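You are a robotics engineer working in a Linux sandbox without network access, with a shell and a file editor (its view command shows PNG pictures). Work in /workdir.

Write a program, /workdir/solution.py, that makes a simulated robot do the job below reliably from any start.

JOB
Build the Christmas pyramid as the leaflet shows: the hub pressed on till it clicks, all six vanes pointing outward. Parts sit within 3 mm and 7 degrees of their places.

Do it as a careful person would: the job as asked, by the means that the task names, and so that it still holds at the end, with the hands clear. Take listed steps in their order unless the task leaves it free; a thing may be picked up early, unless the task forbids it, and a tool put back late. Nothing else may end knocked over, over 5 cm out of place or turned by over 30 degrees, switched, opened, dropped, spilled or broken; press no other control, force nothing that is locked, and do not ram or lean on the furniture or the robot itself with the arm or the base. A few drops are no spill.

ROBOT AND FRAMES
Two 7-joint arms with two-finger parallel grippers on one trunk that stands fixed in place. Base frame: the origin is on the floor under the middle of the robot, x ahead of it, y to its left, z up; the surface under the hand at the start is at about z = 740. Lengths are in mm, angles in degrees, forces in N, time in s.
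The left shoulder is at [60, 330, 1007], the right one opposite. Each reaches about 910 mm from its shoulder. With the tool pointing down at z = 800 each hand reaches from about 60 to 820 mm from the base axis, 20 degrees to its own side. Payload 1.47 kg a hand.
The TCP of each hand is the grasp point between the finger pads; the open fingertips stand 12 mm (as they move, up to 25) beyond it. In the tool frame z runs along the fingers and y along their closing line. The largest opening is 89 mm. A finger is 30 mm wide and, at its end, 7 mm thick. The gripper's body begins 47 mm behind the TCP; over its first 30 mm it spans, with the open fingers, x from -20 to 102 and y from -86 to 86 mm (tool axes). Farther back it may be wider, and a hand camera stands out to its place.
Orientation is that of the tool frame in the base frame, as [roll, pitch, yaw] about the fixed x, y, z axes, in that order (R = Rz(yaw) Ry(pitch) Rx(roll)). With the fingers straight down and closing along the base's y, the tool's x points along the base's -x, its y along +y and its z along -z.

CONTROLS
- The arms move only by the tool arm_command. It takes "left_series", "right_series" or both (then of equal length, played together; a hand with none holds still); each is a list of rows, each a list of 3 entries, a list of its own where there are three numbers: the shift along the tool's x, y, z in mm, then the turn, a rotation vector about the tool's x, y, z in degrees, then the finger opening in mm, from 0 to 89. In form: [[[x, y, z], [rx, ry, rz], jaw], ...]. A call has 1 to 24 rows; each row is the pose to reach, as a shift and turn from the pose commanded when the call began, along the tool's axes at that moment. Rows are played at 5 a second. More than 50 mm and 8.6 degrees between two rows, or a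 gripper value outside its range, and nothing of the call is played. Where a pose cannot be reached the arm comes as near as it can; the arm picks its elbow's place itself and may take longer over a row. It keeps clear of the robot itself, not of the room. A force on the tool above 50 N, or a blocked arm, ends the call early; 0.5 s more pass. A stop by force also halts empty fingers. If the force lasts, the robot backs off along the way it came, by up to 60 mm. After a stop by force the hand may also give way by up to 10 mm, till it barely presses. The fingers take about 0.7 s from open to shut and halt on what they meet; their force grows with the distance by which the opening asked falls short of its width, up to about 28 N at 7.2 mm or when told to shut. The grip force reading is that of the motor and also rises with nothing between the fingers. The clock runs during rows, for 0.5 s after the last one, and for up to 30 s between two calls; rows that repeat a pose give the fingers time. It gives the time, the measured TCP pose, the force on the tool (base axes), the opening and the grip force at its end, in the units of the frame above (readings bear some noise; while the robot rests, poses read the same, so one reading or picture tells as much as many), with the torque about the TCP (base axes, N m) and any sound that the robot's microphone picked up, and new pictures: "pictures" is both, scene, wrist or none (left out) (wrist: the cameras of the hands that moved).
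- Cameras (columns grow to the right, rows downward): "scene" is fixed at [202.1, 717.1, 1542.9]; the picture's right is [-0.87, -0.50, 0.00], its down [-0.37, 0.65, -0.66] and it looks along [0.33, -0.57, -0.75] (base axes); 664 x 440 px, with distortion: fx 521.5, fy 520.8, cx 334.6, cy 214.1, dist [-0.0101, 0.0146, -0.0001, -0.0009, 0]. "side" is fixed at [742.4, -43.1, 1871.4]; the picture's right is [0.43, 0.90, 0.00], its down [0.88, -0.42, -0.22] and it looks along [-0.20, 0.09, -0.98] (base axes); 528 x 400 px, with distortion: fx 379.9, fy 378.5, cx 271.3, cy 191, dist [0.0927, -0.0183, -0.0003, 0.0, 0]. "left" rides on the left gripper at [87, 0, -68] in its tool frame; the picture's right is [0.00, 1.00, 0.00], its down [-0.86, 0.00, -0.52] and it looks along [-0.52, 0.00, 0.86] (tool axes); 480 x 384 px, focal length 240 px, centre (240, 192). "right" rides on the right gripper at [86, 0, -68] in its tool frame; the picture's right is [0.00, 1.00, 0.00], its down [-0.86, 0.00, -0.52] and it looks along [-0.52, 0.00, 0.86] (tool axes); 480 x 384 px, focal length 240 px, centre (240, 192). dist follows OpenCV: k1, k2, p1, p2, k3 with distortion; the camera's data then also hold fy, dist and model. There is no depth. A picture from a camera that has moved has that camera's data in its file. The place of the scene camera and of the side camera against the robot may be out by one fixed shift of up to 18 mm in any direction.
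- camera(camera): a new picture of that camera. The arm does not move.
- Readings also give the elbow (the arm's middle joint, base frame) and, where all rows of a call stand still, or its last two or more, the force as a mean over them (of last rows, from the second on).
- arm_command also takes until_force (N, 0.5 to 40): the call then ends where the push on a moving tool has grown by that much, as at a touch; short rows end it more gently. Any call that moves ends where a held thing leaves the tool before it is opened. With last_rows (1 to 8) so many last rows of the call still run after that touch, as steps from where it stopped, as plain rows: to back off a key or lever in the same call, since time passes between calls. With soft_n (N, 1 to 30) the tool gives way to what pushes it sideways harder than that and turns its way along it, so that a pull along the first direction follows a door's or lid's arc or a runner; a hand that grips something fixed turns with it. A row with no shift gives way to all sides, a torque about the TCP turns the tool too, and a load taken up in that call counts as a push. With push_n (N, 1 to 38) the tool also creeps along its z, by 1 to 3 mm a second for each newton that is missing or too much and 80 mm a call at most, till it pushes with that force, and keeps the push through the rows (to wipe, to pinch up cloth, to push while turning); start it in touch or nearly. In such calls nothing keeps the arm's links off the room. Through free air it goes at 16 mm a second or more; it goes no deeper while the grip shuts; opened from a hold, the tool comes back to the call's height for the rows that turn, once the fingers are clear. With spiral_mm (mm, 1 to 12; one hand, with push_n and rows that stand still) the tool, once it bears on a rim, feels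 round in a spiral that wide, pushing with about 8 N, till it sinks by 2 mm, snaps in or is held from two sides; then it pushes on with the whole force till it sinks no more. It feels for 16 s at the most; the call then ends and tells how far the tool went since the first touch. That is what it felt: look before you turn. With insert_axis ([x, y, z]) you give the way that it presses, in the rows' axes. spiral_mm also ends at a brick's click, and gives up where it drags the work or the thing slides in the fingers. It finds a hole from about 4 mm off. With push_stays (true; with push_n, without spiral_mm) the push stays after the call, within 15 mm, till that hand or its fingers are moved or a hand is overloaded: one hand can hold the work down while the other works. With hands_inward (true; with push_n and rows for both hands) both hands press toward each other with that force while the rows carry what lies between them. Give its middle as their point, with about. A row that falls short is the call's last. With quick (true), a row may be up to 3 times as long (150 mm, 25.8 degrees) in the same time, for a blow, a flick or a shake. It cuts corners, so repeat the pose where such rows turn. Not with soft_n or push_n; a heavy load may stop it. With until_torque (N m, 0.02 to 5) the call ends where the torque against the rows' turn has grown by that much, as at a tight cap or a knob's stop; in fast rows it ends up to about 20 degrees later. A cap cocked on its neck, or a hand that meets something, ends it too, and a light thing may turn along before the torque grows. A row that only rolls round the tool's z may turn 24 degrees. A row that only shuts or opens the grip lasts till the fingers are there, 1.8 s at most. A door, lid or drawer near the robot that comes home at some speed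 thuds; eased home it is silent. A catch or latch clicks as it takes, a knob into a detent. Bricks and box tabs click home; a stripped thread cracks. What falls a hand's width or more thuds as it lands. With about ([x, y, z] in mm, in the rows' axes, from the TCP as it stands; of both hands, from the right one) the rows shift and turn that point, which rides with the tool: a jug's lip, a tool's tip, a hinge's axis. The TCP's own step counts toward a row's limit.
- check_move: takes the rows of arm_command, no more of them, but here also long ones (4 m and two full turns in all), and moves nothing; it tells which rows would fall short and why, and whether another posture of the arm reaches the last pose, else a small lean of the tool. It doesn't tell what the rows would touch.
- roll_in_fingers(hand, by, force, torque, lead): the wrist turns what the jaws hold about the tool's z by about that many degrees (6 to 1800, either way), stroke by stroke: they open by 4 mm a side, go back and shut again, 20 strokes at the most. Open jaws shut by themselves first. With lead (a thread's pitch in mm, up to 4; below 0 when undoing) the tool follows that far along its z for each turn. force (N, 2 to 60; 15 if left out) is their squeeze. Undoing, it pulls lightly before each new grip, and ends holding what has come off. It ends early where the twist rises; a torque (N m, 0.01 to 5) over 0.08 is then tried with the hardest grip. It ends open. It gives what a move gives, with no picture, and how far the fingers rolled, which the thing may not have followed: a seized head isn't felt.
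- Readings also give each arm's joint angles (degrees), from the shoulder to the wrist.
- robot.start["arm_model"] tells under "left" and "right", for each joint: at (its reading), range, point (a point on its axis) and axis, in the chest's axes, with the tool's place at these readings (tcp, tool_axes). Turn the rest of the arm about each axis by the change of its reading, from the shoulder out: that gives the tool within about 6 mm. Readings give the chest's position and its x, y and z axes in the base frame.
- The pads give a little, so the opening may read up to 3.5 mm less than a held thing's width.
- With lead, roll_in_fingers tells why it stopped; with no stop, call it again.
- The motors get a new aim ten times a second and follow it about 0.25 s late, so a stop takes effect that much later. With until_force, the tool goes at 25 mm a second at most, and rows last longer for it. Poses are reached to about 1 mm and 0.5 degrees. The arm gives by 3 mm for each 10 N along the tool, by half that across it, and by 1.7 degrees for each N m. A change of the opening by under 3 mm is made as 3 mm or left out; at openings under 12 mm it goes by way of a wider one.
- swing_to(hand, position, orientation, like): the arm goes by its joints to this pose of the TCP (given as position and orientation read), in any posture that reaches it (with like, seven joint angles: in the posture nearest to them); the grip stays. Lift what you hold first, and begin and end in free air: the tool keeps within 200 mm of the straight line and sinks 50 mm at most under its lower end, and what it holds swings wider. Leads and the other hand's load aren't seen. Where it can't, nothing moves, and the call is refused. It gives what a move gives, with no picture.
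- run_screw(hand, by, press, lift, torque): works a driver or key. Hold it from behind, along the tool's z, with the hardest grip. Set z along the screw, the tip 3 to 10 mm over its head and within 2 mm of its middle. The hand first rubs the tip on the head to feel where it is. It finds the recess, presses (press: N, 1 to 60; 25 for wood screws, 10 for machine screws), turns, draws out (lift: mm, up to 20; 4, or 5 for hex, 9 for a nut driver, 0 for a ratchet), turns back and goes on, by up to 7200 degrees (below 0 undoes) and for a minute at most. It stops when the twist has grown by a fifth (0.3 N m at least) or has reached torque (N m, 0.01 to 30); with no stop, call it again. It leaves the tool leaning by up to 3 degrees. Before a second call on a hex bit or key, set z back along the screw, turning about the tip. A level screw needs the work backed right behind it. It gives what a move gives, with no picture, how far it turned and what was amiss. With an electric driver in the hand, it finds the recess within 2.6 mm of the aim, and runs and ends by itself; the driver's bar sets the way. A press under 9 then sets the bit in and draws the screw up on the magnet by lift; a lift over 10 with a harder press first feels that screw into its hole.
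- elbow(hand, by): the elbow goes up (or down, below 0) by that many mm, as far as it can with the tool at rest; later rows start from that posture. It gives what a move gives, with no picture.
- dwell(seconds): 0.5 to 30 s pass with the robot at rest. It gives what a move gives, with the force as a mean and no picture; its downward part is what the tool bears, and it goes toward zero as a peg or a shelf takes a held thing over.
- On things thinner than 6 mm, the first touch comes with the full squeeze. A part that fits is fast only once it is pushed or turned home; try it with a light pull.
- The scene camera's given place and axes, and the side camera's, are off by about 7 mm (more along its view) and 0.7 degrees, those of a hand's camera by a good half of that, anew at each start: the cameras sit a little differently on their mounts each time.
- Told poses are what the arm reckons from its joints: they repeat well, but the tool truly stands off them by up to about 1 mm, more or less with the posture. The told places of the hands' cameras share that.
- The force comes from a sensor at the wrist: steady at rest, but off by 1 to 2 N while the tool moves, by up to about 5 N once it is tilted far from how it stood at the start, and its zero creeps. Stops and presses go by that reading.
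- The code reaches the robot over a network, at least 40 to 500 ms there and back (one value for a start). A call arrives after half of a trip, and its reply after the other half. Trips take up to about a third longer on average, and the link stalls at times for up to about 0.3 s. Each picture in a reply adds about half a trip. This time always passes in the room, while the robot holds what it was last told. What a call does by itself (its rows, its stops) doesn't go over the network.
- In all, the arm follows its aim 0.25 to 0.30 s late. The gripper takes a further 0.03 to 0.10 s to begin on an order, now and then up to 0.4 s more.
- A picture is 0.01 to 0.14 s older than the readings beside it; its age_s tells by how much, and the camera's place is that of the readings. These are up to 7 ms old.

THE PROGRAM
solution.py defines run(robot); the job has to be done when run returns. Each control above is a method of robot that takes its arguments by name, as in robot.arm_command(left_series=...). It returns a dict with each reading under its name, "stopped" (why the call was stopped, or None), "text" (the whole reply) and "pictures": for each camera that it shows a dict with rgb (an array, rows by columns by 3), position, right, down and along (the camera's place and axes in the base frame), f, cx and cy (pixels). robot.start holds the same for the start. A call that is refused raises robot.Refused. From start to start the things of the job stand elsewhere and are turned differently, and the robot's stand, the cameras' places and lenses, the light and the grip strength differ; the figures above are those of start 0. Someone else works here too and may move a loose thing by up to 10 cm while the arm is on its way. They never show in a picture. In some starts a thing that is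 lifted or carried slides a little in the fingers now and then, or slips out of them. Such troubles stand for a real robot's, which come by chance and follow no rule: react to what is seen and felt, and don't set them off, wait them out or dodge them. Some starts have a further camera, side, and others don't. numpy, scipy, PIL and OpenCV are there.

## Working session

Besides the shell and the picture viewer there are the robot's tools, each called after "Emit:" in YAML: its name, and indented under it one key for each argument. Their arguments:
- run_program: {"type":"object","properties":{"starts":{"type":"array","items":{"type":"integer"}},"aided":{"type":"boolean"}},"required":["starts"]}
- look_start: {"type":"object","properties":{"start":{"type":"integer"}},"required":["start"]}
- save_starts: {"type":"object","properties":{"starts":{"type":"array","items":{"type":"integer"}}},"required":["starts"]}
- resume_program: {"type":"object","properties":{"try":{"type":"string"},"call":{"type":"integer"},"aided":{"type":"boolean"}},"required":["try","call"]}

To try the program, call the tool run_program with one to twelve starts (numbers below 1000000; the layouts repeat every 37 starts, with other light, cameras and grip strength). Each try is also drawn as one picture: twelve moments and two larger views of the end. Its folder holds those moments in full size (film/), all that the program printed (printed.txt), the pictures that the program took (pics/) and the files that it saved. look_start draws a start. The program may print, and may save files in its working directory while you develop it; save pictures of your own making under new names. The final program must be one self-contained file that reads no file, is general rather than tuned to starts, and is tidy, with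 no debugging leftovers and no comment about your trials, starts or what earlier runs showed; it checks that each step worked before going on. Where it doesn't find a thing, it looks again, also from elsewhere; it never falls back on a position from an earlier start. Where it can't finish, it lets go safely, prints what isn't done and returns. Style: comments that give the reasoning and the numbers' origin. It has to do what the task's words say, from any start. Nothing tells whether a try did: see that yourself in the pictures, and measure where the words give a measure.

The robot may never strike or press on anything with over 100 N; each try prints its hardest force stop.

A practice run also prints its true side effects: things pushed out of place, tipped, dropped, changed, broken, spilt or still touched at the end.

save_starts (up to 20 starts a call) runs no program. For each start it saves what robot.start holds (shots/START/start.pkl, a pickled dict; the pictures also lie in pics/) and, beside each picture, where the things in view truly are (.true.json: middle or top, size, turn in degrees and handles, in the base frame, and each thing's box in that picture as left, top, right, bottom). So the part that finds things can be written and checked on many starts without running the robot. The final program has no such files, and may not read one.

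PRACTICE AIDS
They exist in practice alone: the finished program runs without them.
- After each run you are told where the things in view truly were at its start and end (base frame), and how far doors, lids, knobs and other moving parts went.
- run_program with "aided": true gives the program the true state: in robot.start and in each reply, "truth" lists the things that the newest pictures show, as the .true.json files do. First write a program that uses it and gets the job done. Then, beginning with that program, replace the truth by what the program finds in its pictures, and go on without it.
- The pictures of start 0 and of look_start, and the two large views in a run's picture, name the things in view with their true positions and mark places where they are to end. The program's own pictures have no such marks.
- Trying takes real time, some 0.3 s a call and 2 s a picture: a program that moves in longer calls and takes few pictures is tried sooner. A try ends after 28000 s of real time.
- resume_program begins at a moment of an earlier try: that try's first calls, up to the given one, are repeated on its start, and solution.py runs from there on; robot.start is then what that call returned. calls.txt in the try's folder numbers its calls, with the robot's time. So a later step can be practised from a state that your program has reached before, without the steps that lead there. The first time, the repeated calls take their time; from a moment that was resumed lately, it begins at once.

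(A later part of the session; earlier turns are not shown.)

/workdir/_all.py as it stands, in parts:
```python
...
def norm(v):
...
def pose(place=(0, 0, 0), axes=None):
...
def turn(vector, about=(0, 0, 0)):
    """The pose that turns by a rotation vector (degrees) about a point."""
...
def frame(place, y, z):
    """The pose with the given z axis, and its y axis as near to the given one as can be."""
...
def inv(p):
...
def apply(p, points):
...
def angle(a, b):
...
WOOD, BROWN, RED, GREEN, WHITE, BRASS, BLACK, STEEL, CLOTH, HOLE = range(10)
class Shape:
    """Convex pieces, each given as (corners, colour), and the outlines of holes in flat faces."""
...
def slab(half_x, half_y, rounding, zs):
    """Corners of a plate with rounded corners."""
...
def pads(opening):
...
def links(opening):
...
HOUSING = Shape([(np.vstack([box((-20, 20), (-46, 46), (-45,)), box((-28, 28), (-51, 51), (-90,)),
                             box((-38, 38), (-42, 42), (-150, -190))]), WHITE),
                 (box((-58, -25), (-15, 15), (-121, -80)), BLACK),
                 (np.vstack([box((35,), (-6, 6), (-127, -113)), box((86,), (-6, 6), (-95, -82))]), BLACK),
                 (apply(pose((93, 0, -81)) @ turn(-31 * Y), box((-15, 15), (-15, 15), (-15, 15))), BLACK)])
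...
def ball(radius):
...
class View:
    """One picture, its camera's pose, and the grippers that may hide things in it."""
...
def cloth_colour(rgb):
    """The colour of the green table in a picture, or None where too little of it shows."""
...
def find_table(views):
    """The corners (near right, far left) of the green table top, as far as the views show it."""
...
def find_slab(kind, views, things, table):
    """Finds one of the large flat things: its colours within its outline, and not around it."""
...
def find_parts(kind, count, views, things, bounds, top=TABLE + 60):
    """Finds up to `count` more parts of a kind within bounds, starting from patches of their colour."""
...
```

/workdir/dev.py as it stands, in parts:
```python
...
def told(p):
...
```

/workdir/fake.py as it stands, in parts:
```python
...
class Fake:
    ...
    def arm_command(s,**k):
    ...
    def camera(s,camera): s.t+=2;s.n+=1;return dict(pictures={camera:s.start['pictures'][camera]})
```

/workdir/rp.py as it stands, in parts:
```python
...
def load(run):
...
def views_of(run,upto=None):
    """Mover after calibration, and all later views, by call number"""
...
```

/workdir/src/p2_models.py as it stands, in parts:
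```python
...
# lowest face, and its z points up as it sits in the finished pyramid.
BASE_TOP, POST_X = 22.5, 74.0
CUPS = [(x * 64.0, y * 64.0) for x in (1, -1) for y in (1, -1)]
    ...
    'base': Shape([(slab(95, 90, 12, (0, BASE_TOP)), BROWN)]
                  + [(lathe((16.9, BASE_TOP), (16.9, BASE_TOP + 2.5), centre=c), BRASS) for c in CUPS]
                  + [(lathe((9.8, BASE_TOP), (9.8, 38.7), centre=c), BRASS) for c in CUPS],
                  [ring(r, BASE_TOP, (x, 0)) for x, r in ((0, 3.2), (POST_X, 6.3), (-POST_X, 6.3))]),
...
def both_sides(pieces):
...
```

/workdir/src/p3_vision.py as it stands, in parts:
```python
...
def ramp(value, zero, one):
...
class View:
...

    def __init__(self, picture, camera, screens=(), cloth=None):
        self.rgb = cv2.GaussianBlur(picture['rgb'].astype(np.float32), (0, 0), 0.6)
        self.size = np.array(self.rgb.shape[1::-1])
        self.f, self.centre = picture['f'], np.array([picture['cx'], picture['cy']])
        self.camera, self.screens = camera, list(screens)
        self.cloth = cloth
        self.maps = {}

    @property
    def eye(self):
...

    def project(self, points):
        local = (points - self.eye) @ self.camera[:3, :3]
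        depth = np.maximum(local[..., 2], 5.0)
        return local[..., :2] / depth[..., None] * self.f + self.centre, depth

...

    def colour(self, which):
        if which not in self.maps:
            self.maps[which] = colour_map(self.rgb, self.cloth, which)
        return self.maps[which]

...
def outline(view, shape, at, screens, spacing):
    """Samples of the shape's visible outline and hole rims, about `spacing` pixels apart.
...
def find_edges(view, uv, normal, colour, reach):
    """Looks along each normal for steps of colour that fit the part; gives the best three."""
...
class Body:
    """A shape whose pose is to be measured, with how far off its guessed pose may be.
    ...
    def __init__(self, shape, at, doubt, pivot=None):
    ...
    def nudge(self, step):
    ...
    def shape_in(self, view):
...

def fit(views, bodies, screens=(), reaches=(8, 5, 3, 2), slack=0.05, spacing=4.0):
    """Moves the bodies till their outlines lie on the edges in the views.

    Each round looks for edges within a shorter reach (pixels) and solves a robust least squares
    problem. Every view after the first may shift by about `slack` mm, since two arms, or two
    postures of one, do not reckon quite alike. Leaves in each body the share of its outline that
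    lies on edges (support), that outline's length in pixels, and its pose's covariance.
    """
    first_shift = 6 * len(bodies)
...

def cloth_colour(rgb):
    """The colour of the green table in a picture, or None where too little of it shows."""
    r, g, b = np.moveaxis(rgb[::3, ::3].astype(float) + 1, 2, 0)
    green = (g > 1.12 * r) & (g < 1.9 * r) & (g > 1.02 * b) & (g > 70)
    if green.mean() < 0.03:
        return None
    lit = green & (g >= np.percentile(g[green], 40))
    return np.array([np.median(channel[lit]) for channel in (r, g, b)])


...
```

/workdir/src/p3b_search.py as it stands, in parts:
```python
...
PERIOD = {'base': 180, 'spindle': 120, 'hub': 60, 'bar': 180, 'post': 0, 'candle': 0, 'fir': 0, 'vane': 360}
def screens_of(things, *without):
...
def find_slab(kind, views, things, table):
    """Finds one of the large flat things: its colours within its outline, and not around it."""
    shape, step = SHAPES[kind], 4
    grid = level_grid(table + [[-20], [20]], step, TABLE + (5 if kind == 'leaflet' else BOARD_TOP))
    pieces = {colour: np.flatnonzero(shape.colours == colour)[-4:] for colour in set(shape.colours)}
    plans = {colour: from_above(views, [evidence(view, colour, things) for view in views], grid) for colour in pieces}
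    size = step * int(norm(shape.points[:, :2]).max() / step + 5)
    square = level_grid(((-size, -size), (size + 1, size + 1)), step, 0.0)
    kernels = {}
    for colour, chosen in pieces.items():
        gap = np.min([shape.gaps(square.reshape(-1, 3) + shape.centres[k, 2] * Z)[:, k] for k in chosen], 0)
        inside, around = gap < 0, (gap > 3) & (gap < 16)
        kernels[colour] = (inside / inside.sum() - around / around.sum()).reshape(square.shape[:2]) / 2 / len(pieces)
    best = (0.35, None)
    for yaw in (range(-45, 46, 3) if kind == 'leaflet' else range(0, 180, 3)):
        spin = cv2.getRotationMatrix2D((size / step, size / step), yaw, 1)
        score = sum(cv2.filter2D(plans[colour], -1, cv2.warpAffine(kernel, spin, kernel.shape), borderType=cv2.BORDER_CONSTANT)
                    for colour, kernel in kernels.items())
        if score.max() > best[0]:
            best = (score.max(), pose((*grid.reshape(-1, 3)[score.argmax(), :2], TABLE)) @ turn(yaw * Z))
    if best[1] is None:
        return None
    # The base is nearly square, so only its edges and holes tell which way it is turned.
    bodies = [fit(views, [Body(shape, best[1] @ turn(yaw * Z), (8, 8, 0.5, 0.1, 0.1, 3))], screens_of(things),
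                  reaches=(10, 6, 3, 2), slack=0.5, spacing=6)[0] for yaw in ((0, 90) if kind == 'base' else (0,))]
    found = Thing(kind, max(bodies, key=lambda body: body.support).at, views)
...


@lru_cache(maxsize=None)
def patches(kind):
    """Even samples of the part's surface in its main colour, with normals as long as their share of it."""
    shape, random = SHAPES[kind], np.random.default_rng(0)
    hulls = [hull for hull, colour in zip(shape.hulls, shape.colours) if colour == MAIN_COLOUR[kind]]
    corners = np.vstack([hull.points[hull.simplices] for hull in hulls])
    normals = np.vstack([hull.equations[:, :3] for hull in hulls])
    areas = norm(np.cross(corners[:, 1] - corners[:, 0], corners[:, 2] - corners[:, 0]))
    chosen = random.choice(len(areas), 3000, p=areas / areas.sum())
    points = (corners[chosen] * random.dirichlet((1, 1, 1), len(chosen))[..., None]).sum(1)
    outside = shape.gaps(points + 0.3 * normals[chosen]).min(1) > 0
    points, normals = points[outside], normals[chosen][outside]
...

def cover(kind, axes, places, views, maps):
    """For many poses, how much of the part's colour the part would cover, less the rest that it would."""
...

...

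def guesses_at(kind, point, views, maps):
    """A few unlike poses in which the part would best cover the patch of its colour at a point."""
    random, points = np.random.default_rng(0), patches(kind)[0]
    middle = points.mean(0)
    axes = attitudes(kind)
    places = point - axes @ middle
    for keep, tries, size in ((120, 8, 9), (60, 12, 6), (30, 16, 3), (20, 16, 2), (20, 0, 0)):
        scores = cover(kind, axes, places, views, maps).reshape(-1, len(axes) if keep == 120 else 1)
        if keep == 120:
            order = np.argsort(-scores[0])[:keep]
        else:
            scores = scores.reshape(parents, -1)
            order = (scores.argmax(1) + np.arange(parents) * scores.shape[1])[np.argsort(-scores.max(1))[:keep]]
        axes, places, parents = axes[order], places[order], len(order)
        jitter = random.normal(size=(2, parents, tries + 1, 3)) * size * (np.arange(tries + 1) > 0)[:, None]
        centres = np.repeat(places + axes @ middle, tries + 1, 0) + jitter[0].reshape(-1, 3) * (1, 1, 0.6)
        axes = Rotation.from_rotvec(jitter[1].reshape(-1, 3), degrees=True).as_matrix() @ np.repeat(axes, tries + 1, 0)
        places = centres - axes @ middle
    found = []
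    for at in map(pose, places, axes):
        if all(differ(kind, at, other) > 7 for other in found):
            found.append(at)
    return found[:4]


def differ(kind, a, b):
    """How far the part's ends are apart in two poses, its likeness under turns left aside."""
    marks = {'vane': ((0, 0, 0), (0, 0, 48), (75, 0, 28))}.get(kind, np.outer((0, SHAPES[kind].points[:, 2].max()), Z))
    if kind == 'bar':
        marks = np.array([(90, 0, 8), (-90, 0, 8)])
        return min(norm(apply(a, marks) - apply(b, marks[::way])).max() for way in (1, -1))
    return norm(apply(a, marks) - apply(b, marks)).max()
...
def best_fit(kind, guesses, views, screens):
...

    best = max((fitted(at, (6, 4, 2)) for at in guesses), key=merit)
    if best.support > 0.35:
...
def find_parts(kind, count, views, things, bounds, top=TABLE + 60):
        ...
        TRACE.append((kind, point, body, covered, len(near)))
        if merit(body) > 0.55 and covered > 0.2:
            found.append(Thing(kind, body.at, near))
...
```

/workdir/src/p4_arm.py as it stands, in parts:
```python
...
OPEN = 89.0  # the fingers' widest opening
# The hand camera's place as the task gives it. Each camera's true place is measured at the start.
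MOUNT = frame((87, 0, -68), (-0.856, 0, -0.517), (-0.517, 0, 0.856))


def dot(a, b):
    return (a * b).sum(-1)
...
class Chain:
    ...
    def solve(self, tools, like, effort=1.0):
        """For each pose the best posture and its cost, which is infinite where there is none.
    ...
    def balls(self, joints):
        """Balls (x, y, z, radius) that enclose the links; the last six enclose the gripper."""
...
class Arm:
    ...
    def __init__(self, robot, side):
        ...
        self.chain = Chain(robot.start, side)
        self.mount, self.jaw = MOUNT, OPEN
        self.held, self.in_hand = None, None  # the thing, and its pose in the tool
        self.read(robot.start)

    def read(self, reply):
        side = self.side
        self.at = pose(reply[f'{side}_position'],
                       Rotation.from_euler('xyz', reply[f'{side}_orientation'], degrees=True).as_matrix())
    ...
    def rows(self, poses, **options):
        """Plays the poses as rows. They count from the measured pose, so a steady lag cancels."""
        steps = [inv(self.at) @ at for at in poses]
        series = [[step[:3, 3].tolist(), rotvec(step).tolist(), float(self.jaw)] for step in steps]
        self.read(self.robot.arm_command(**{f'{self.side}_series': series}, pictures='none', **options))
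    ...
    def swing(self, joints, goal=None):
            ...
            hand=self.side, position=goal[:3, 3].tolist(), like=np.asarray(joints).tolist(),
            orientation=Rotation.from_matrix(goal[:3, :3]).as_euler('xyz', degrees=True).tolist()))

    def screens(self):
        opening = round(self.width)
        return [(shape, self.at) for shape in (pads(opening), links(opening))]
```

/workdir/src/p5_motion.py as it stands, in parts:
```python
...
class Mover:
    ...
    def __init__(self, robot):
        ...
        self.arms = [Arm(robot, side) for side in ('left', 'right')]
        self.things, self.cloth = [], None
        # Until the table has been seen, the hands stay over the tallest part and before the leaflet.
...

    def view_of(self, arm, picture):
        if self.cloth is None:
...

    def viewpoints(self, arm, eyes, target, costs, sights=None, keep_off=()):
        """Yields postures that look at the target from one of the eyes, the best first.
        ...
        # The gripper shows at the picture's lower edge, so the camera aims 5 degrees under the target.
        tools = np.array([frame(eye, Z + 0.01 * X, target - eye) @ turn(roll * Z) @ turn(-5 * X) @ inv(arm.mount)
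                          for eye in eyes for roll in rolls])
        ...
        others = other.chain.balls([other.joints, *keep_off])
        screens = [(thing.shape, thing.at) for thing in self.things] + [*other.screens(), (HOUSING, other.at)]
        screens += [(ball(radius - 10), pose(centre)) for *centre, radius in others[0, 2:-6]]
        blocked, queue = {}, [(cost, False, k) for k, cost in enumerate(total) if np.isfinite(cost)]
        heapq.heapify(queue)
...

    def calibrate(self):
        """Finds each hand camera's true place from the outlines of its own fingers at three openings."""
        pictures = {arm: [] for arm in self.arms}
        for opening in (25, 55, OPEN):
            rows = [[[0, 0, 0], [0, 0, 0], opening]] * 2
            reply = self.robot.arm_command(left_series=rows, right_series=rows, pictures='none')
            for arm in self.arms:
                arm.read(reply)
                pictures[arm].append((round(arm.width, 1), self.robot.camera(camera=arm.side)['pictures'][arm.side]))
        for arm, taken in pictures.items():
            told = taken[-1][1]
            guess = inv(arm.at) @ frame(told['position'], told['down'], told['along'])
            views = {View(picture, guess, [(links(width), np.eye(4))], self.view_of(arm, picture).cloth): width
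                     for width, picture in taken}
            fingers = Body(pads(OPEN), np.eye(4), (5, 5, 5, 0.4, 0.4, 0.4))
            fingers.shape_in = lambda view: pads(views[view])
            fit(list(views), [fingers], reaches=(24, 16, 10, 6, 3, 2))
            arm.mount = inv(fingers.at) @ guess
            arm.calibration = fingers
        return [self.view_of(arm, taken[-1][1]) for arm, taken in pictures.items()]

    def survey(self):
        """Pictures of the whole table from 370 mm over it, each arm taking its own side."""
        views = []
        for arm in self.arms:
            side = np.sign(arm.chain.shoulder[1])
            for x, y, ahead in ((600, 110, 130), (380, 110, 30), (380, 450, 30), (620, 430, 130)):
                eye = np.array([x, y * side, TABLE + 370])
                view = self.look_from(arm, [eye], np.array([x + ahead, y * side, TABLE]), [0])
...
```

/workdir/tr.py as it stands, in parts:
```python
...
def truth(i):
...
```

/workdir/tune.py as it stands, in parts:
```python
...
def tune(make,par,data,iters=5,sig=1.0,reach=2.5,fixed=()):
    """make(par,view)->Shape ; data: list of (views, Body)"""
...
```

View /workdir/v/a.png

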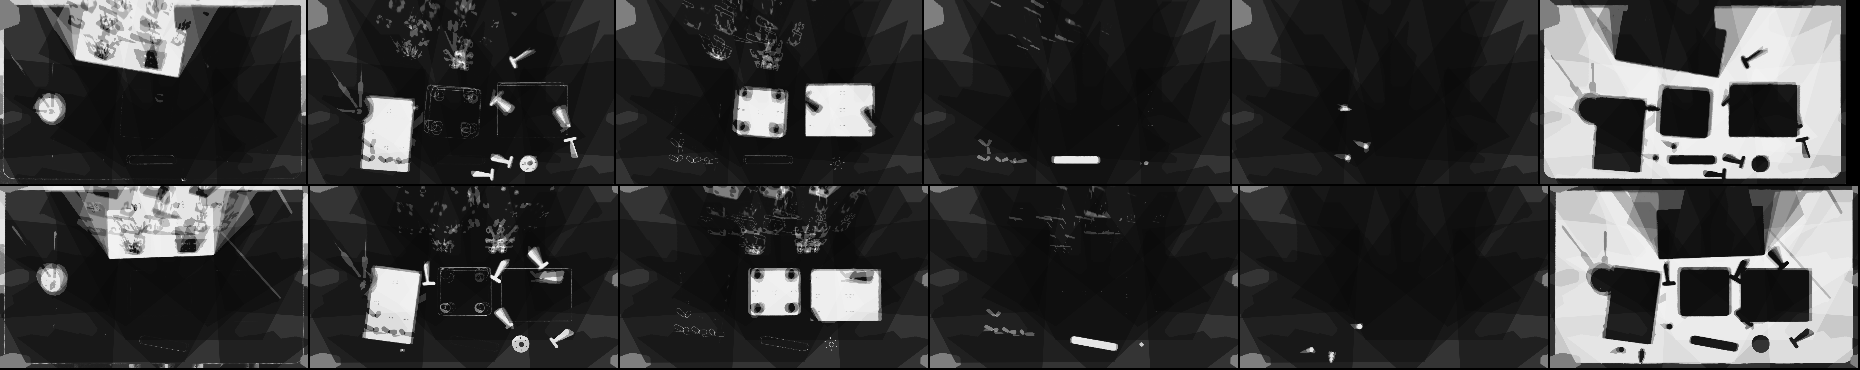

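```bash
cd /workdir; python - <<'E'
s=open('src/p5_motion.py').read()
a=s.index("    def view_of(self");b=s.index("    def viewpoints(")
s=s[:a]+'''    def screens_of_other(self, arm):
        other = self.other(arm)
        links_ = [(ball(radius - 10), pose(centre)) for *centre, radius in other.chain.balls(other.joints)[0, 2:-6]]
        return [*other.screens(), (HOUSING, other.at), *links_]

    def view_of(self, arm, picture):
        cloth = cloth_colour(picture['rgb'])
        arm.cloth = arm.cloth if cloth is None else cloth
        tool = told_camera(picture) @ inv(arm.told_mount)
        return View(picture, tool @ arm.mount, [*arm.screens(tool), *self.screens_of_other(arm)], arm.cloth)

    def snap(self, arm):
        arm.settle()
        return self.view_of(arm, self.robot.camera(camera=arm.side)['pictures'][arm.side])

'''+s[b:]
s=s.replace('''        screens = [(thing.shape, thing.at) for thing in self.things] + [*other.screens(), (HOUSING, other.at)]
        screens += [(ball(radius - 10), pose(centre)) for *centre, radius in others[0, 2:-6]]
''','''        screens = screens_of(self.things) + self.screens_of_other(arm)
''').replace("self.things, self.cloth = [], None","self.things = []")
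s=s.replace('''            told = taken[-1][1]
            guess = inv(arm.at) @ frame(told['position'], told['down'], told['along'])
            views = {View(picture, guess,''','''            guess = arm.told_mount = inv(arm.at) @ told_camera(taken[-1][1])
            views = {View(picture, guess,''')
open('src/p5_motion.py','w').write(s)
s=open('src/p4_arm.py').read()
s=s.replace('''        self.mount, self.jaw = MOUNT, OPEN
''','''        self.mount = self.told_mount = MOUNT
        self.cloth = np.full(3, 128.0)  # the table's colour in this hand's pictures
        self.jaw, self.settled = OPEN, True
''').replace('''    def screens(self):
        opening = round(self.width)
        return [(shape, self.at) for shape in (pads(opening), links(opening))]
''','''        self.settled = False

    def settle(self):
        """A swing returns while the tool still has about a millimetre to go."""
        if not self.settled:
            self.read(self.robot.dwell(seconds=0.5))
        self.settled = True

    def screens(self, tool=None):
        opening = round(self.width)
        return [(shape, self.at if tool is None else tool) for shape in (pads(opening), links(opening))]
''').replace("tolist()))\n\n        self.settled","tolist()))\n        self.settled").replace('''        steps = [inv(self.at) @ at for at in poses]
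''','''        self.settle()
        steps = [inv(self.at) @ at for at in poses]
''').replace('''def dot(a, b):''','''def told_camera(picture):
    return frame(picture['position'], picture['down'], picture['along'])


def dot(a, b):''')
open('src/p4_arm.py','w').write(s)
s=open('src/p3b_search.py').read()
s=s.replace('''        inside, around = gap < 0, (gap > 3) & (gap < 16)
''','''        front = square[..., 0].ravel() < (40 if kind == 'leaflet' else np.inf)  # behind the leaflet all is white
        inside, around = front & (gap < 0), front & (gap > 3) & (gap < 16)
''')
a=s.index("@lru_cache(maxsize=None)\ndef attitudes");b=s.index("def cover(")
s=s[:a]+'''@lru_cache(maxsize=None)
def attitudes(kind):
    """Orientations to try for a part: upright ones, lying ones, and random ones for all the rest."""
    lying = [turn(-8 * Y) @ turn(way * 86 * X) for way in (1, -1)] if kind == 'vane' else [turn(90 * X)]
    yaws = [turn(yaw * Z) for yaw in range(0, 360, 8)]
    return (np.array(yaws[:1 if PERIOD[kind] < 180 else None])[:, :3, :3],
            np.array([yaw @ rest for yaw in yaws for rest in lying])[:, :3, :3],
            Rotation.random(2000 if kind == 'vane' else 200, random_state=0).as_matrix())


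'''+s[b:]
a=s.index("def guesses_at");b=s.index("def differ(")
s=s[:a]+'''def guesses_at(kind, point, views, maps):
    """A few unlike poses in which the part would best cover the patch of its colour at a point.

    The best poses are shaken at random by ever less, and each keeps the best of its variants.
    """
    random, points = np.random.default_rng(0), patches(kind)[0]
    middle, found = points.mean(0), []
    length = np.linalg.svd(points - middle, full_matrices=False)[2][0]
    anchors = middle + np.outer((-1, 0, 1), length) * np.std(points @ length)
    for axes, free, wanted in zip(attitudes(kind), (Z, Z, np.ones(3)), (1, 2, 4 if kind == 'vane' else 1)):
        axes, places = np.tile(axes, (3, 1, 1)), np.vstack([point - axes @ anchor for anchor in anchors])
        scores = cover(kind, axes, places, views, maps)
        for keep, size in ((25, 8), (15, 6), (10, 4), (6, 2.5), (5, 1.5)):
            order = np.argsort(-scores)[:keep * wanted]
            jitter = random.normal(size=(2, len(order), 16, 3)) * size * (np.arange(16) > 0)[:, None]
            centres = np.repeat(places[order] + axes[order] @ middle, 16, 0) + jitter[0].reshape(-1, 3)
            axes = Rotation.from_rotvec(jitter[1].reshape(-1, 3) * free, degrees=True).as_matrix() @ np.repeat(axes[order], 16, 0)
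            places = centres - axes @ middle
            scores = cover(kind, axes, places, views, maps)
            order = scores.reshape(-1, 16).argmax(1) + 16 * np.arange(len(order))
            axes, places, scores = axes[order], places[order], scores[order]
        wanted += len(found)
        for k in np.argsort(-scores):
            at = pose(places[k], axes[k])
            if len(found) < wanted and all(differ(kind, at, other) > 7 for _, other in found):
                found.append((scores[k], at))
    best = max(score for score, _ in found)
    return [at for score, at in found if score >= best - 0.5 * abs(best)]


'''+s[b:]
s=s.replace("for at in guesses), key=merit)","for at in guesses), key=merit)").replace("covered > 0.2:","covered > 0.05:")
open('src/p3b_search.py','w').write(s)
E
python t4.py 0 3
```

```text
006_start37 [ 348. -544. 1036.  640.] [ 348. -544. 1044.  640.]
   leaflet [792.23 150.83 740.67] -10.0 0.68 [0.97]   base [606.11  76.11 740.31] 86.1 0.66 [0.95 0.4 ]   dark board [ 616.45 -235.18  739.51] 90.1 0.77 [0.83]   light board [521.39 339.17 740.46] 175.5 0.71 [0.79] 2.2s
   spindle 1 1.2s [3.3] 0.80/0.99
   hub 1 0.5s [] 0.95/0.89
   bar 1 0.6s [1.7] 0.94/0.78
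   candle 4 0.9s [5.9, 4.7, 2.8, 4.5] 0.66/0.18 0.64/0.14 0.69/0.18 0.68/0.17
   fir 3 1.1s [2.1, 2.8, 3.6] 0.81/0.17 0.85/0.52 0.75/0.49
   vane 6 4.5s [2.9, 5.1, 1.7, 3.6] 0.93/1.03 0.82/0.91 0.92/1.06 0.91/0.89 0.81/0.51 0.90/0.66
006_start38 [ 500. -648. 1188.  544.] [ 500. -640. 1196.  544.]
   leaflet [959.64 -71.92 741.72] -4.4 0.7 [0.97]   base [716.85 -41.14 740.5 ] 77.6 0.62 [0.95 0.38]   dark board [ 768.28 -334.03  739.66] 90.0 0.62 [0.92]   light board [717.49 210.68 740.05] 0.0 0.64 [0.9] 2.2s
   spindle 1 1.2s [1.3] 0.14/0.75 0.90/0.70
   hub 1 0.8s [] 0.95/0.64
   bar 1 0.6s [1.2] 0.97/0.88
   candle 4 1.1s [1.2, 1.5, 0.8, 0.5] 0.87/0.43 0.88/0.45 0.85/0.29 0.89/0.49
   fir 3 1.0s [1.0, 1.2, 1.5] 0.86/0.60 0.91/0.70 0.88/0.62
   vane 5 9.2s [1.4, 2.8, 1.0, 99.0] 0.87/1.03 0.90/0.91 0.71/-0.01 0.86/0.62 0.93/1.02 0.40/0.00 0.73/0.00 0.61/0.00 0.55/-0.12 0.54/-0.06 0.68/0.00 0.41/-0.08 0.43/0.00 0.90/0.52
006_start39 [ 284. -648.  940.  544.] [ 252. -648.  940.  544.]
   leaflet [706.01 -56.26 740.66] -1.0 0.68 [0.96]   base [537.23  -7.61 740.35] 158.2 0.67 [0.96 0.38]   dark board [ 517.3  -335.69  740.15] 89.7 0.67 [0.89]   light board [477.34 235.06 739.97] 174.9 0.68 [0.82] 1.5s
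   spindle 1 0.8s [2.9] 0.87/1.02
   hub 1 0.4s [] 0.97/0.83
   bar 1 0.3s [4.4] 0.92/0.90
   candle 4 0.6s [4.8, 3.3, 1.7, 4.3] 0.76/0.28 0.75/0.22 0.72/0.22 0.62/0.19
   fir 3 0.7s [2.0, 4.8, 5.6] 0.79/0.56 0.80/0.44 0.87/0.62
   vane 6 2.9s [6.0, 6.0, 6.5, 1.0] 0.81/0.72 0.78/0.87 0.80/0.75 0.88/0.85 0.73/0.72 0.76/0.00 0.87/0.70
```

```bash
cd /workdir; python - <<'E'
s=open('src/p3_vision.py').read()
a=s.index("def fit(");b=s.index("def cloth_colour")
s=s[:a]+'''def fit(views, bodies, screens=(), reaches=(8, 5, 3, 2), slack=0.05, spacing=4.0, mounts=()):
    """Moves the bodies till their outlines lie on the edges in the views.

    Each round looks for edges within a shorter reach (pixels) and solves a robust least squares
    problem. Every view after the first may shift by about `slack` mm, since two arms, or two
    postures of one, do not reckon quite alike. Leaves in each body the share of its outline that
    lies on edges (support), that outline's length in pixels, and its pose's covariance.
    `mounts` are bodies that stand for the hand cameras, if their places are to be measured too.
    """
    free = [*bodies, *mounts]
    first_shift = 6 * len(free)
    doubt = np.concatenate([body.doubt for body in free] + [np.full(3, 0.01), np.full(3 * len(views) - 3, slack)])
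    shifts = np.zeros((len(views), 3))
    for reach in reaches:
        found = []
        for (v, view), (k, body) in itertools.product(enumerate(views), enumerate(bodies)):
            moved = pose(shifts[v])
            at = moved @ body.at
            if not body.shape_in(view) or not view.may_show(body.shape, at):
                continue
            others = [(other.shape, moved @ other.at) for other in bodies if other is not body and other.shape_in(view)]
            points, normal, colour, weight = outline(view, body.shape_in(view), at, [*view.screens, *screens, *others], spacing)
            if not len(points):
                continue
            uv, depth = view.project(apply(at, points))
            # Pixels along the normal for each mm that the point moves, in the camera's axes.
            pull = np.c_[normal * view.f, -(normal * (uv - view.centre)).sum(1)] / depth[:, None]
            local = pull @ view.camera[:3, :3].T @ at[:3, :3]
            row = np.zeros((len(points), len(doubt)))
            row[:, 6 * k:6 * k + 6] = np.c_[local, np.radians(np.cross(points - body.pivot, local))]
            row[:, first_shift + 3 * v:first_shift + 3 * v + 3] = pull @ view.camera[:3, :3].T
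            if view.mount in mounts:
                m = 6 * free.index(view.mount)
                row[:, m:m + 6] = -np.c_[pull, np.radians(np.cross(apply(inv(view.camera) @ at, points), pull))]
            found.append((row, *find_edges(view, uv, normal, colour, reach), weight, np.full(len(points), k)))
        if not found:
            for body in bodies:
                body.support, body.length, body.covariance = 0.0, 0.0, np.diag(body.doubt ** 2)
            return bodies
        row, place, worth, weight, owner = map(np.concatenate, zip(*found))
        strayed = np.concatenate([body.strayed() for body in free] + [shifts.ravel()])
        step, every = np.zeros(len(doubt)), np.arange(len(row))
        for width in reach * np.array([0.8, 0.55, 0.4, 0.3, 0.25]):
            miss = place - (row @ step)[:, None]
            trust = worth / (1 + (miss / width) ** 2) ** 2
            best = trust.argmax(1)
            # Neighbouring samples err alike, so each counts as if it were good to 0.7 px only.
            weighted = row.T * (weight * np.minimum(trust[every, best], 1) / 0.7 ** 2)
            information = weighted @ row + np.diag(doubt ** -2.0)
            step = np.linalg.solve(information, weighted @ place[every, best] - strayed / doubt ** 2)
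        for k, body in enumerate(free):
            body.nudge(step[6 * k:6 * k + 6])
        shifts += step[first_shift:].reshape(-1, 3)
    on_edge = (ramp(worth, 0.08, 0.3) * ramp(np.abs(place - (row @ step)[:, None]), 1.4, 0.7)).max(1)
    covariance = np.linalg.inv(information)
    for k, body in enumerate(free):
        mine = weight * (owner == k)
        body.length = mine.sum() * spacing
        body.support = (mine * on_edge).sum() / max(mine.sum(), 1e-6)
        body.covariance = covariance[6 * k:6 * k + 6, 6 * k:6 * k + 6]
    return bodies


'''+s[b:]
s=s.replace('''    def __init__(self, picture, camera, screens=(), cloth=None):''','''    def __init__(self, picture, tool, mount, screens, cloth):''').replace('''        self.camera, self.screens = camera, list(screens)
        self.cloth = cloth
        self.maps = {}
''','''        self.tool, self.mount, self.screens, self.cloth = tool, mount, screens, cloth
        self.maps = {}

    @property
    def camera(self):
        return self.tool @ self.mount.at
''').replace('''    def project(self, points):
        local = (points - self.eye) @ self.camera[:3, :3]
''','''    def project(self, points):
        camera = self.camera
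        local = (points - camera[:3, 3]) @ camera[:3, :3]
''').replace('''    def colour(self, which):''','''    def may_show(self, shape, at):
        """Whether any of the ball round a shape lies within the picture's half diagonal of 52 degrees."""
        local = apply(inv(self.camera) @ at, shape.middle)
        return angle(local, Z) < 52 + np.degrees(np.arcsin(min(shape.radius / norm(local), 1)))

    def colour(self, which):''')
open('src/p3_vision.py','w').write(s)
s=open('src/p4_arm.py').read()
s=s.replace('''# The hand camera's place as the task gives it. Each camera's true place is measured at the start.
MOUNT = frame((87, 0, -68), (-0.856, 0, -0.517), (-0.517, 0, 0.856))
''','')
s=s.replace('''        self.mount = self.told_mount = MOUNT
''','').replace('''        self.read(robot.start)
''','''        self.read(robot.start)
        # The camera's told place on the hand is off by some 4 mm and 0.4 degrees, says the task.
        self.told_mount = inv(self.at) @ told_camera(robot.camera(camera=side)['pictures'][side])
        self.mount = Body(None, self.told_mount, (5, 5, 5, 0.4, 0.4, 0.4), pivot=(0, 0, 0))
''')
s=s.replace("inv(self.at) @ told_camera(robot.camera(camera=side)['pictures'][side])","inv(self.at) @ told_camera(robot.start['pictures'][side])")
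open('src/p4_arm.py','w').write(s)
s=open('src/p5_motion.py').read()
s=s.replace("View(picture, tool @ arm.mount, [","View(picture, tool, arm.mount, [").replace("inv(arm.mount)","inv(arm.mount.at)")
a=s.index("    def calibrate(self");b=s.index("    def survey(")
s=s[:a]+'''    def calibrate(self):
        """Finds each hand camera's true place from the outlines of its own fingers at three openings."""
        self.finger_views, views = {}, []
        for opening in (25, 55, OPEN):
            rows = [[[0, 0, 0], [0, 0, 0], opening]] * 2
            reply = self.robot.arm_command(left_series=rows, right_series=rows, pictures='none')
            for arm in self.arms:
                arm.read(reply)
            for arm in self.arms:
                picture, width = self.robot.camera(camera=arm.side)['pictures'][arm.side], round(arm.width, 1)
                views.append(self.view_of(arm, picture))
                self.finger_views[View(picture, np.eye(4), arm.mount, [(links(width), np.eye(4))], arm.cloth)] = pads(width)
        self.fit_mounts([], [], (24, 16, 10, 6, 3, 2))
        return views[-2:]

    def fit_mounts(self, views, things, reaches):
        """The fingers fix a camera's place well but its aim less so; large things seen from all round fix that."""
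        fingers = Body(pads(OPEN), np.eye(4), np.full(6, 0.001))
        fingers.shape_in = self.finger_views.get
        bodies = [Body(thing.shape, thing.at, (5, 5, 1, 0.1, 0.1, 2)) for thing in things]
        for body in bodies:
            body.shape_in = dict.fromkeys(views, body.shape).get
        fit([*self.finger_views, *views], [fingers, *bodies], reaches=reaches, slack=0.001, mounts=[arm.mount for arm in self.arms])
        for thing, body in zip(things, bodies):
            thing.at = body.at
        return [fingers, *bodies]

'''+s[b:]
open('src/p5_motion.py','w').write(s)
E
cat > t3.py <<'E'
from rp import *
for run in sorted(glob.glob('runs/006*')):
    run=run[5:];i=int(run[9:])%37;m,vs=views_of(run);vs=list(vs.values());table=find_table(vs);T=[]
    for k in('leaflet','base','dark board','light board'): T.append(find_slab(k,vs,T,table))
    tb=[t for t in truth(i) if t['name']=='pyramid base'][0]['centre'];e0=T[1].at[:3,3]-tb+20*Z
    a0=[a.mount.strayed() for a in m.arms];t=time.time()
    bs=m.fit_mounts(vs,T[1:],(5,4,3,2,2))
    print(run,e0,T[1].at[:3,3]-tb+20*Z,[a.mount.strayed()-x for a,x in zip(m.arms,a0)],np.round([b.support for b in bs],2),round(time.time()-t,1))
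E
python t3.py
```

```text
006_start37 [-2.11 -0.78  0.29] [-0.63 -0.67  1.26] [array([ 0.18, -0.9 ,  0.47, -0.55, -0.06,  0.05]), array([-0.13, -0.45,  0.17, -0.26,  0.07,  0.03])] [0.93 0.94 0.91 0.8 ] 0.6
006_start38 [1.03 1.18 0.76] [0.8  0.94 1.72] [array([ 0.23, -0.11, -0.05, -0.08, -0.1 ,  0.02]), array([ 0.09, -0.38,  0.26, -0.2 , -0.06, -0.05])] [0.95 0.94 0.94 0.89] 0.6
006_start39 [-1.03 -1.72  0.07] [ 0.42 -2.73 -0.02] [array([-0.08, -0.73,  0.69, -0.36, -0.07, -0.19]), array([ 0.18, -0.4 ,  0.03, -0.27, -0.13, -0.07])] [0.88 0.94 0.94 0.78] 0.6
006_start40 [-0.65 -0.98  0.89] [-0.24 -1.16  1.1 ] [array([ 0.15, -0.26,  0.08, -0.15,  0.07,  0.29]), array([ 0.06, -0.64,  0.39, -0.35,  0.06,  0.19])] [0.95 0.94 0.82 0.81] 0.6
006_start41 [-0.74 -0.21 -0.22] [0.09 0.62 0.36] [array([-0.26, -0.33,  0.18, -0.19,  0.14,  0.02]), array([-0.56, -0.43,  0.34, -0.22,  0.28,  0.05])] [0.93 0.91 0.89 0.82] 0.6
006_start42 [-1.72 -0.55  0.82] [-1.19  1.35  1.26] [array([-0.52, -0.75,  0.14, -0.47,  0.3 ,  0.09]), array([-0.24,  0.06,  0.13,  0.07,  0.18,  0.12])] [0.95 0.9  0.83 0.91] 0.6
006_start43 [ 0.03 -1.88  1.34] [ 1.5  -0.74  1.95] [array([-0.43, -1.08,  0.41, -0.62,  0.16, -0.12]), array([-0.11, -0.19,  0.13, -0.11,  0.08,  0.04])] [0.94 0.92 0.89 0.64] 0.6
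006_start44 [-0.72  0.23  0.68] [ 0.39 -0.33  1.68] [array([ 0.42, -0.37,  0.19, -0.23, -0.17,  0.1 ]), array([ 0.01, -0.38,  0.24, -0.2 ,  0.09,  0.2 ])] [0.96 0.94 0.9  0.86] 0.7
006_start45 [-0.89 -0.68  0.67] [-0.28 -0.32  1.35] [array([-0.09, -0.42,  0.22, -0.24,  0.09,  0.08]), array([ 0.11, -0.23,  0.13, -0.14, -0.02,  0.08])] [0.93 0.92 0.99 0.82] 0.7
006_start47 [-1.13 -0.72 -0.69] [-0.15 -0.37  0.7 ] [array([ 0.14, -0.76,  0.45, -0.39, -0.07, -0.  ]), array([-0.56,  0.26, -0.53,  0.02,  0.35,  0.13])] [0.92 0.93 0.93 0.83] 0.7
006_start48 [-0.55  0.76 -0.09] [0.07 0.2  0.98] [array([ 0.52, -0.54,  0.53, -0.21, -0.29, -0.04]), array([-0.2 , -0.03, -0.01, -0.02,  0.08, -0.03])] [0.89 0.94 0.84 0.86] 0.6
006_start49 [ 0.47 -0.54  0.45] [-0.1   0.67  0.92] [array([ 0.05, -0.52,  0.38, -0.28,  0.04,  0.12]), array([-0.46,  0.18, -0.1 ,  0.1 ,  0.21, -0.02])] [0.91 0.87 0.89 0.78] 0.7
```

```bash
cd /workdir; python - <<'E'
s=open('src/p3_vision.py').read()
s=s.replace("[np.full(3, 0.01), np.full(3 * len(views) - 3, slack)]","[np.repeat(np.r_[0.01, np.broadcast_to(slack, len(views))[1:]], 3)]")
open('src/p3_vision.py','w').write(s)
s=open('src/p5_motion.py').read()
s=s.replace("reaches=reaches, slack=0.001, mounts=[arm.mount for arm in self.arms])","reaches=reaches,\n            slack=[0.001] * len(self.finger_views) + [0.3] * len(views), mounts=[arm.mount for arm in self.arms])")
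open('src/p5_motion.py','w').write(s)
E
cat > data.py <<'E'
from tune import *
CAL=pickle.load(open('calib.pkl','rb'))
S3=pickle.load(open('runs/003_start0/shots.pkl','rb'))
MOUNT={};FV={}
for run,(S,CT) in CAL.items():
  for side in('left','right'):
    C,t=CT[side];vs={};M=MOUNT[run,side]=Body(None,pose(t,C),[5,5,5,.4,.4,.4],pivot=(0,0,0))
    for k,p in S.items():
        if (k.startswith('jaw'+side) and p['arms'][side][2]>10) or k=='cal'+side+'0':
            w=round(p['arms'][side][2],1);v=View(p,np.eye(4),M,[(links(w),np.eye(4))],cloth_colour(p['rgb']));v.w=w;vs[v]=pads(w)
    b=Body(pads(89),np.eye(4),[.001]*6);b.shape_in=vs.get;fit(list(vs),[b],slack=.001,mounts=[M]);FV[run,side]=vs
TM={}
for run,(S,CT) in CAL.items():
  for side in('left','right'):
    p=S[[k for k in S if k.startswith('jaw'+side)][-1]];TM[run,side]=inv(pose(*p['arms'][side][:2]))@told(p)
def V(run,k):
    if run=='003':
        p=S3[k];side='right' if k[0] in 'hvd' else 'left';T=pose(p['tp'],p['tR']);M=MOUNT['004_start0',side];scr=[(pads(89),T),(links(89),T)]
    else:
        p=CAL[run][0][k];side=p['side'];T=told(p)@inv(TM[run,side]);M=MOUNT[run,side];scr=[]
        for s,a in p['arms'].items():
            t=pose(*a[:2]);w=round(a[2]);scr+=[(pads(w),t),(links(w),t)]+([(HOUSING,t)] if s!=side else [])
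    c=cloth_colour(p['rgb']);v=View(p,T,M,scr,c if c is not None else np.array([125,160,145.]));v.p=p
    return v
def cals(r): return [V(r,k) for k in CAL[r][0] if k.startswith('cal')]
E
cat > t3.py <<'E'
from data import *
for run in CAL:
    vs=cals(run);table=np.array([[250,-600],[1000,700.]]);T=[]
    for k in('base','dark board','light board'): T.append(find_slab(k,vs,T,table))
    for k in('hub','bar'): T+=find_parts(k,1,vs,T,table)
    Ms=[MOUNT[run,s] for s in('left','right')];a0=[m.strayed() for m in Ms]
    for use in(1,0):
        fv={**FV[run,'left'],**FV[run,'right']} if use else {}
        f=Body(pads(89),np.eye(4),[.001]*6);f.shape_in=fv.get
        bs=[Body(t.shape,t.at,[3,3,3,.2,.2,2]) for t in T]
        for b in bs: b.shape_in=dict.fromkeys(vs,b.shape).get
        fit([*fv,*vs],[f,*bs],reaches=(4,3,2,2),slack=[.001]*len(fv)+[.3]*len(vs),mounts=Ms)
        print(run,use,[m.strayed()-a for m,a in zip(Ms,a0)],[b.at[:3,3] for b in bs],np.round([b.support for b in bs],2))
    print('vs bundle',a0)
E
python t3.py
```

```text
005_start9 1 [array([-0.47, -0.24, -0.01, -0.12,  0.2 , -0.09]), array([-0.62, -0.27,  0.18, -0.15,  0.26, -0.08])] [array([484.63, 157.55, 741.56]), array([ 558.39, -181.33,  739.22]), array([540.74, 410.62, 740.59]), array([369.68, -71.49, 739.27]), array([329.48, 128.58, 739.75])] [0.94 0.9  0.86 0.98 0.94]
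005_start9 0 [array([ 0.2 , -0.06, -1.05, -0.15,  0.17, -0.19]), array([-0.15,  0.74, -0.37, -0.09,  0.24, -0.18])] [array([484.3 , 157.69, 742.32]), array([ 558.54, -181.07,  740.26]), array([539.98, 410.84, 741.09]), array([369.71, -71.5 , 740.2 ]), array([329.2 , 128.51, 740.55])] [0.94 0.9  0.86 0.98 0.94]
vs bundle [array([-0.6 ,  0.24, -0.45,  0.13,  0.05,  0.35]), array([-0.18, -0.13, -0.32,  0.2 , -0.05,  0.07])]
005_start46 1 [array([-0.01, -0.34,  0.2 , -0.21,  0.02,  0.01]), array([ 0.02, -0.33,  0.07, -0.18, -0.01,  0.  ])] [array([484.96, 156.38, 740.63]), array([ 557.97, -182.7 ,  739.52]), array([541.73, 409.36, 739.  ]), array([369.53, -72.38, 739.13]), array([329.73, 127.76, 738.99])] [0.95 0.93 0.91 0.98 0.94]
005_start46 0 [array([ 0.62,  0.18, -0.75, -0.19, -0.03,  0.03]), array([-0.51, -0.43, -1.37, -0.22,  0.01,  0.04])] [array([484.92, 156.44, 741.82]), array([ 557.82, -182.77,  740.62]), array([541.8 , 409.33, 740.23]), array([369.35, -72.41, 740.2 ]), array([329.62, 127.89, 740.08])] [0.95 0.92 0.91 0.98 0.95]
vs bundle [array([-0.4 ,  0.45,  0.61,  0.31,  0.05, -0.23]), array([ 0.22,  0.51, -0.16,  0.25, -0.05, -0.06])]
004_start0 1 [array([ 0.25, -0.42,  0.18, -0.23, -0.13, -0.02]), array([ 0.22, -0.15, -0.11, -0.11, -0.09,  0.05])] [array([607.66,  77.05, 740.7 ]), array([ 617.94, -235.92,  739.53]), array([522.52, 342.35, 738.54]), array([ 405.82, -222.7 ,  739.8 ]), array([422.39,  49.66, 739.11])] [0.89 0.89 0.82 0.98 1.  ]
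004_start0 0 [array([ 0.27, -0.1 , -0.9 , -0.25, -0.14, -0.04]), array([-0.16,  0.48, -1.44, -0.11, -0.06,  0.04])] [array([607.63,  76.86, 741.94]), array([ 618.03, -236.14,  740.82]), array([522.38, 342.14, 739.8 ]), array([ 405.85, -223.05,  741.09]), array([422.34,  49.4 , 740.33])] [0.89 0.89 0.82 0.98 1.  ]
vs bundle [array([ 0.44, -0.71,  0.31,  0.21,  0.03,  0.07]), array([-0.32,  1.28, -0.84,  0.34, -0.01,  0.12])]
```

```bash
cd /workdir; python - <<'E'
s=open('src/p2_models.py').read()
s=s.replace("BASE_TOP, POST_X = 22.5","BASE_TOP, POST_X = 24.0").replace("(9.8, 38.7)","(9.7, 40)").replace("BASE_TOP + 2.5","BASE_TOP + 2.2")
open('src/p2_models.py','w').write(s)
E
cat > t3.py <<'E'
from data import *
out={}
for run in CAL:
    vs=cals(run)+[V(run,k) for k in CAL[run][0] if k.startswith(('hub','va'))];table=np.array([[250,-600],[1000,700.]]);T=[]
    for k in('base','dark board','light board'): T.append(find_slab(k,vs,T,table))
    for k in('hub','bar'): T+=find_parts(k,1,vs,T,table)
    Ms=[MOUNT[run,s] for s in('left','right')]
    bs=[Body(t.shape,t.at,[3,3,.25 if t.kind in('hub','bar','base') else 3,.1,.1,2]) for t in T]
    for b in bs: b.guess[2,3]=740
    fit(vs,bs,reaches=(4,3,2,2,2),slack=.3,mounts=Ms)
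    print([b.at[:3,3] for b in bs])
    for s in('left','right'): out[run,s]=MOUNT[run,s].at
    out[run]=[(t.kind,b.at) for t,b in zip(T,bs)]
pickle.dump(out,open('calib2.pkl','wb'))
def mk(q,v):
    w=v.w;tip=q['t0']+np.sqrt((q['L']*1.)**2-(w/2-q['o'])**2)-q['L'];y=w*(.5+q['ys']/100)+q['y0']
    P=[apply(pose((0,y,tip-short-hz))@turn(-90*X),slab(hx,hz,r,ys)) for hx,hz,r,short,ys in((q['px'],18.5,q['pr'],q['ps'],(0,2)),(q['fx'],19,q['fr'],0,(2,q['ft'])),(q['bx'],16,4,q['bs'],(6,q['bt'])))]
    return Shape([(c,BLACK) for c in both_sides(P)])
data=[(list(FV[k]),Body(pads(89),np.eye(4),[.15,.3,.15,.05,.05,.05])) for k in FV]
for _,b in data: b.slack=.01
par=tune(mk,dict(t0=25.0,L=54.25,o=9.1,ys=.2,y0=.06,px=14.8,pr=3.3,ps=1.2,fx=16,fr=4.2,ft=6.85,bx=8.1,bs=9.6,bt=13.6),data,iters=5)
for _,b in data: print(b.strayed(),b.support)
E
time python t3.py
```

```text
[array([484.45, 157.81, 740.2 ]), array([ 558.77, -180.88,  739.58]), array([540.01, 410.86, 740.45]), array([369.62, -78.72, 740.08]), array([329.41, 128.57, 739.97])]
[array([485.02, 156.44, 740.21]), array([ 557.79, -182.9 ,  740.25]), array([542.  , 409.3 , 740.07]), array([369.32, -79.13, 740.14]), array([329.7 , 127.96, 739.87])]
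[array([607.66,  76.87, 740.36]), array([ 618.2 , -236.14,  740.61]), array([522.32, 342.16, 739.66]), array([ 405.52, -224.72,  740.09]), array([422.35,  49.31, 740.11])]
mad 0.108 t0=25.10±0.05 L=54.44±0.09 o=9.06±0.05 ys=0.14±0.03 y0=0.05±0.01 px=14.54±0.03 pr=2.41±0.06 ps=1.43±0.04 fx=16.21±0.05 fr=4.53±0.07 ft=6.83±0.02 bx=8.05±0.05 bs=9.48±0.05 bt=13.85±0.02
[ 0.01  0.81  0.32  0.03 -0.01 -0.11] 0.9791841926771504
[-0.89  0.67  0.49  0.02 -0.01 -0.09] 0.9937168816646734
[-0.23  0.59 -0.07 -0.01 -0.01  0.03] 0.976415981798792
[ 0.55 -0.66 -0.32 -0.03 -0.01  0.04] 0.9925290632586291
[ 0.1   0.01 -0.2   0.04 -0.01 -0.03] 0.9999476217984391
[ 0.07 -0.36 -0.6   0.   -0.01  0.  ] 0.9990086312177675
real	0m29.916s
user	0m46.180s
sys	0m0.747s
```

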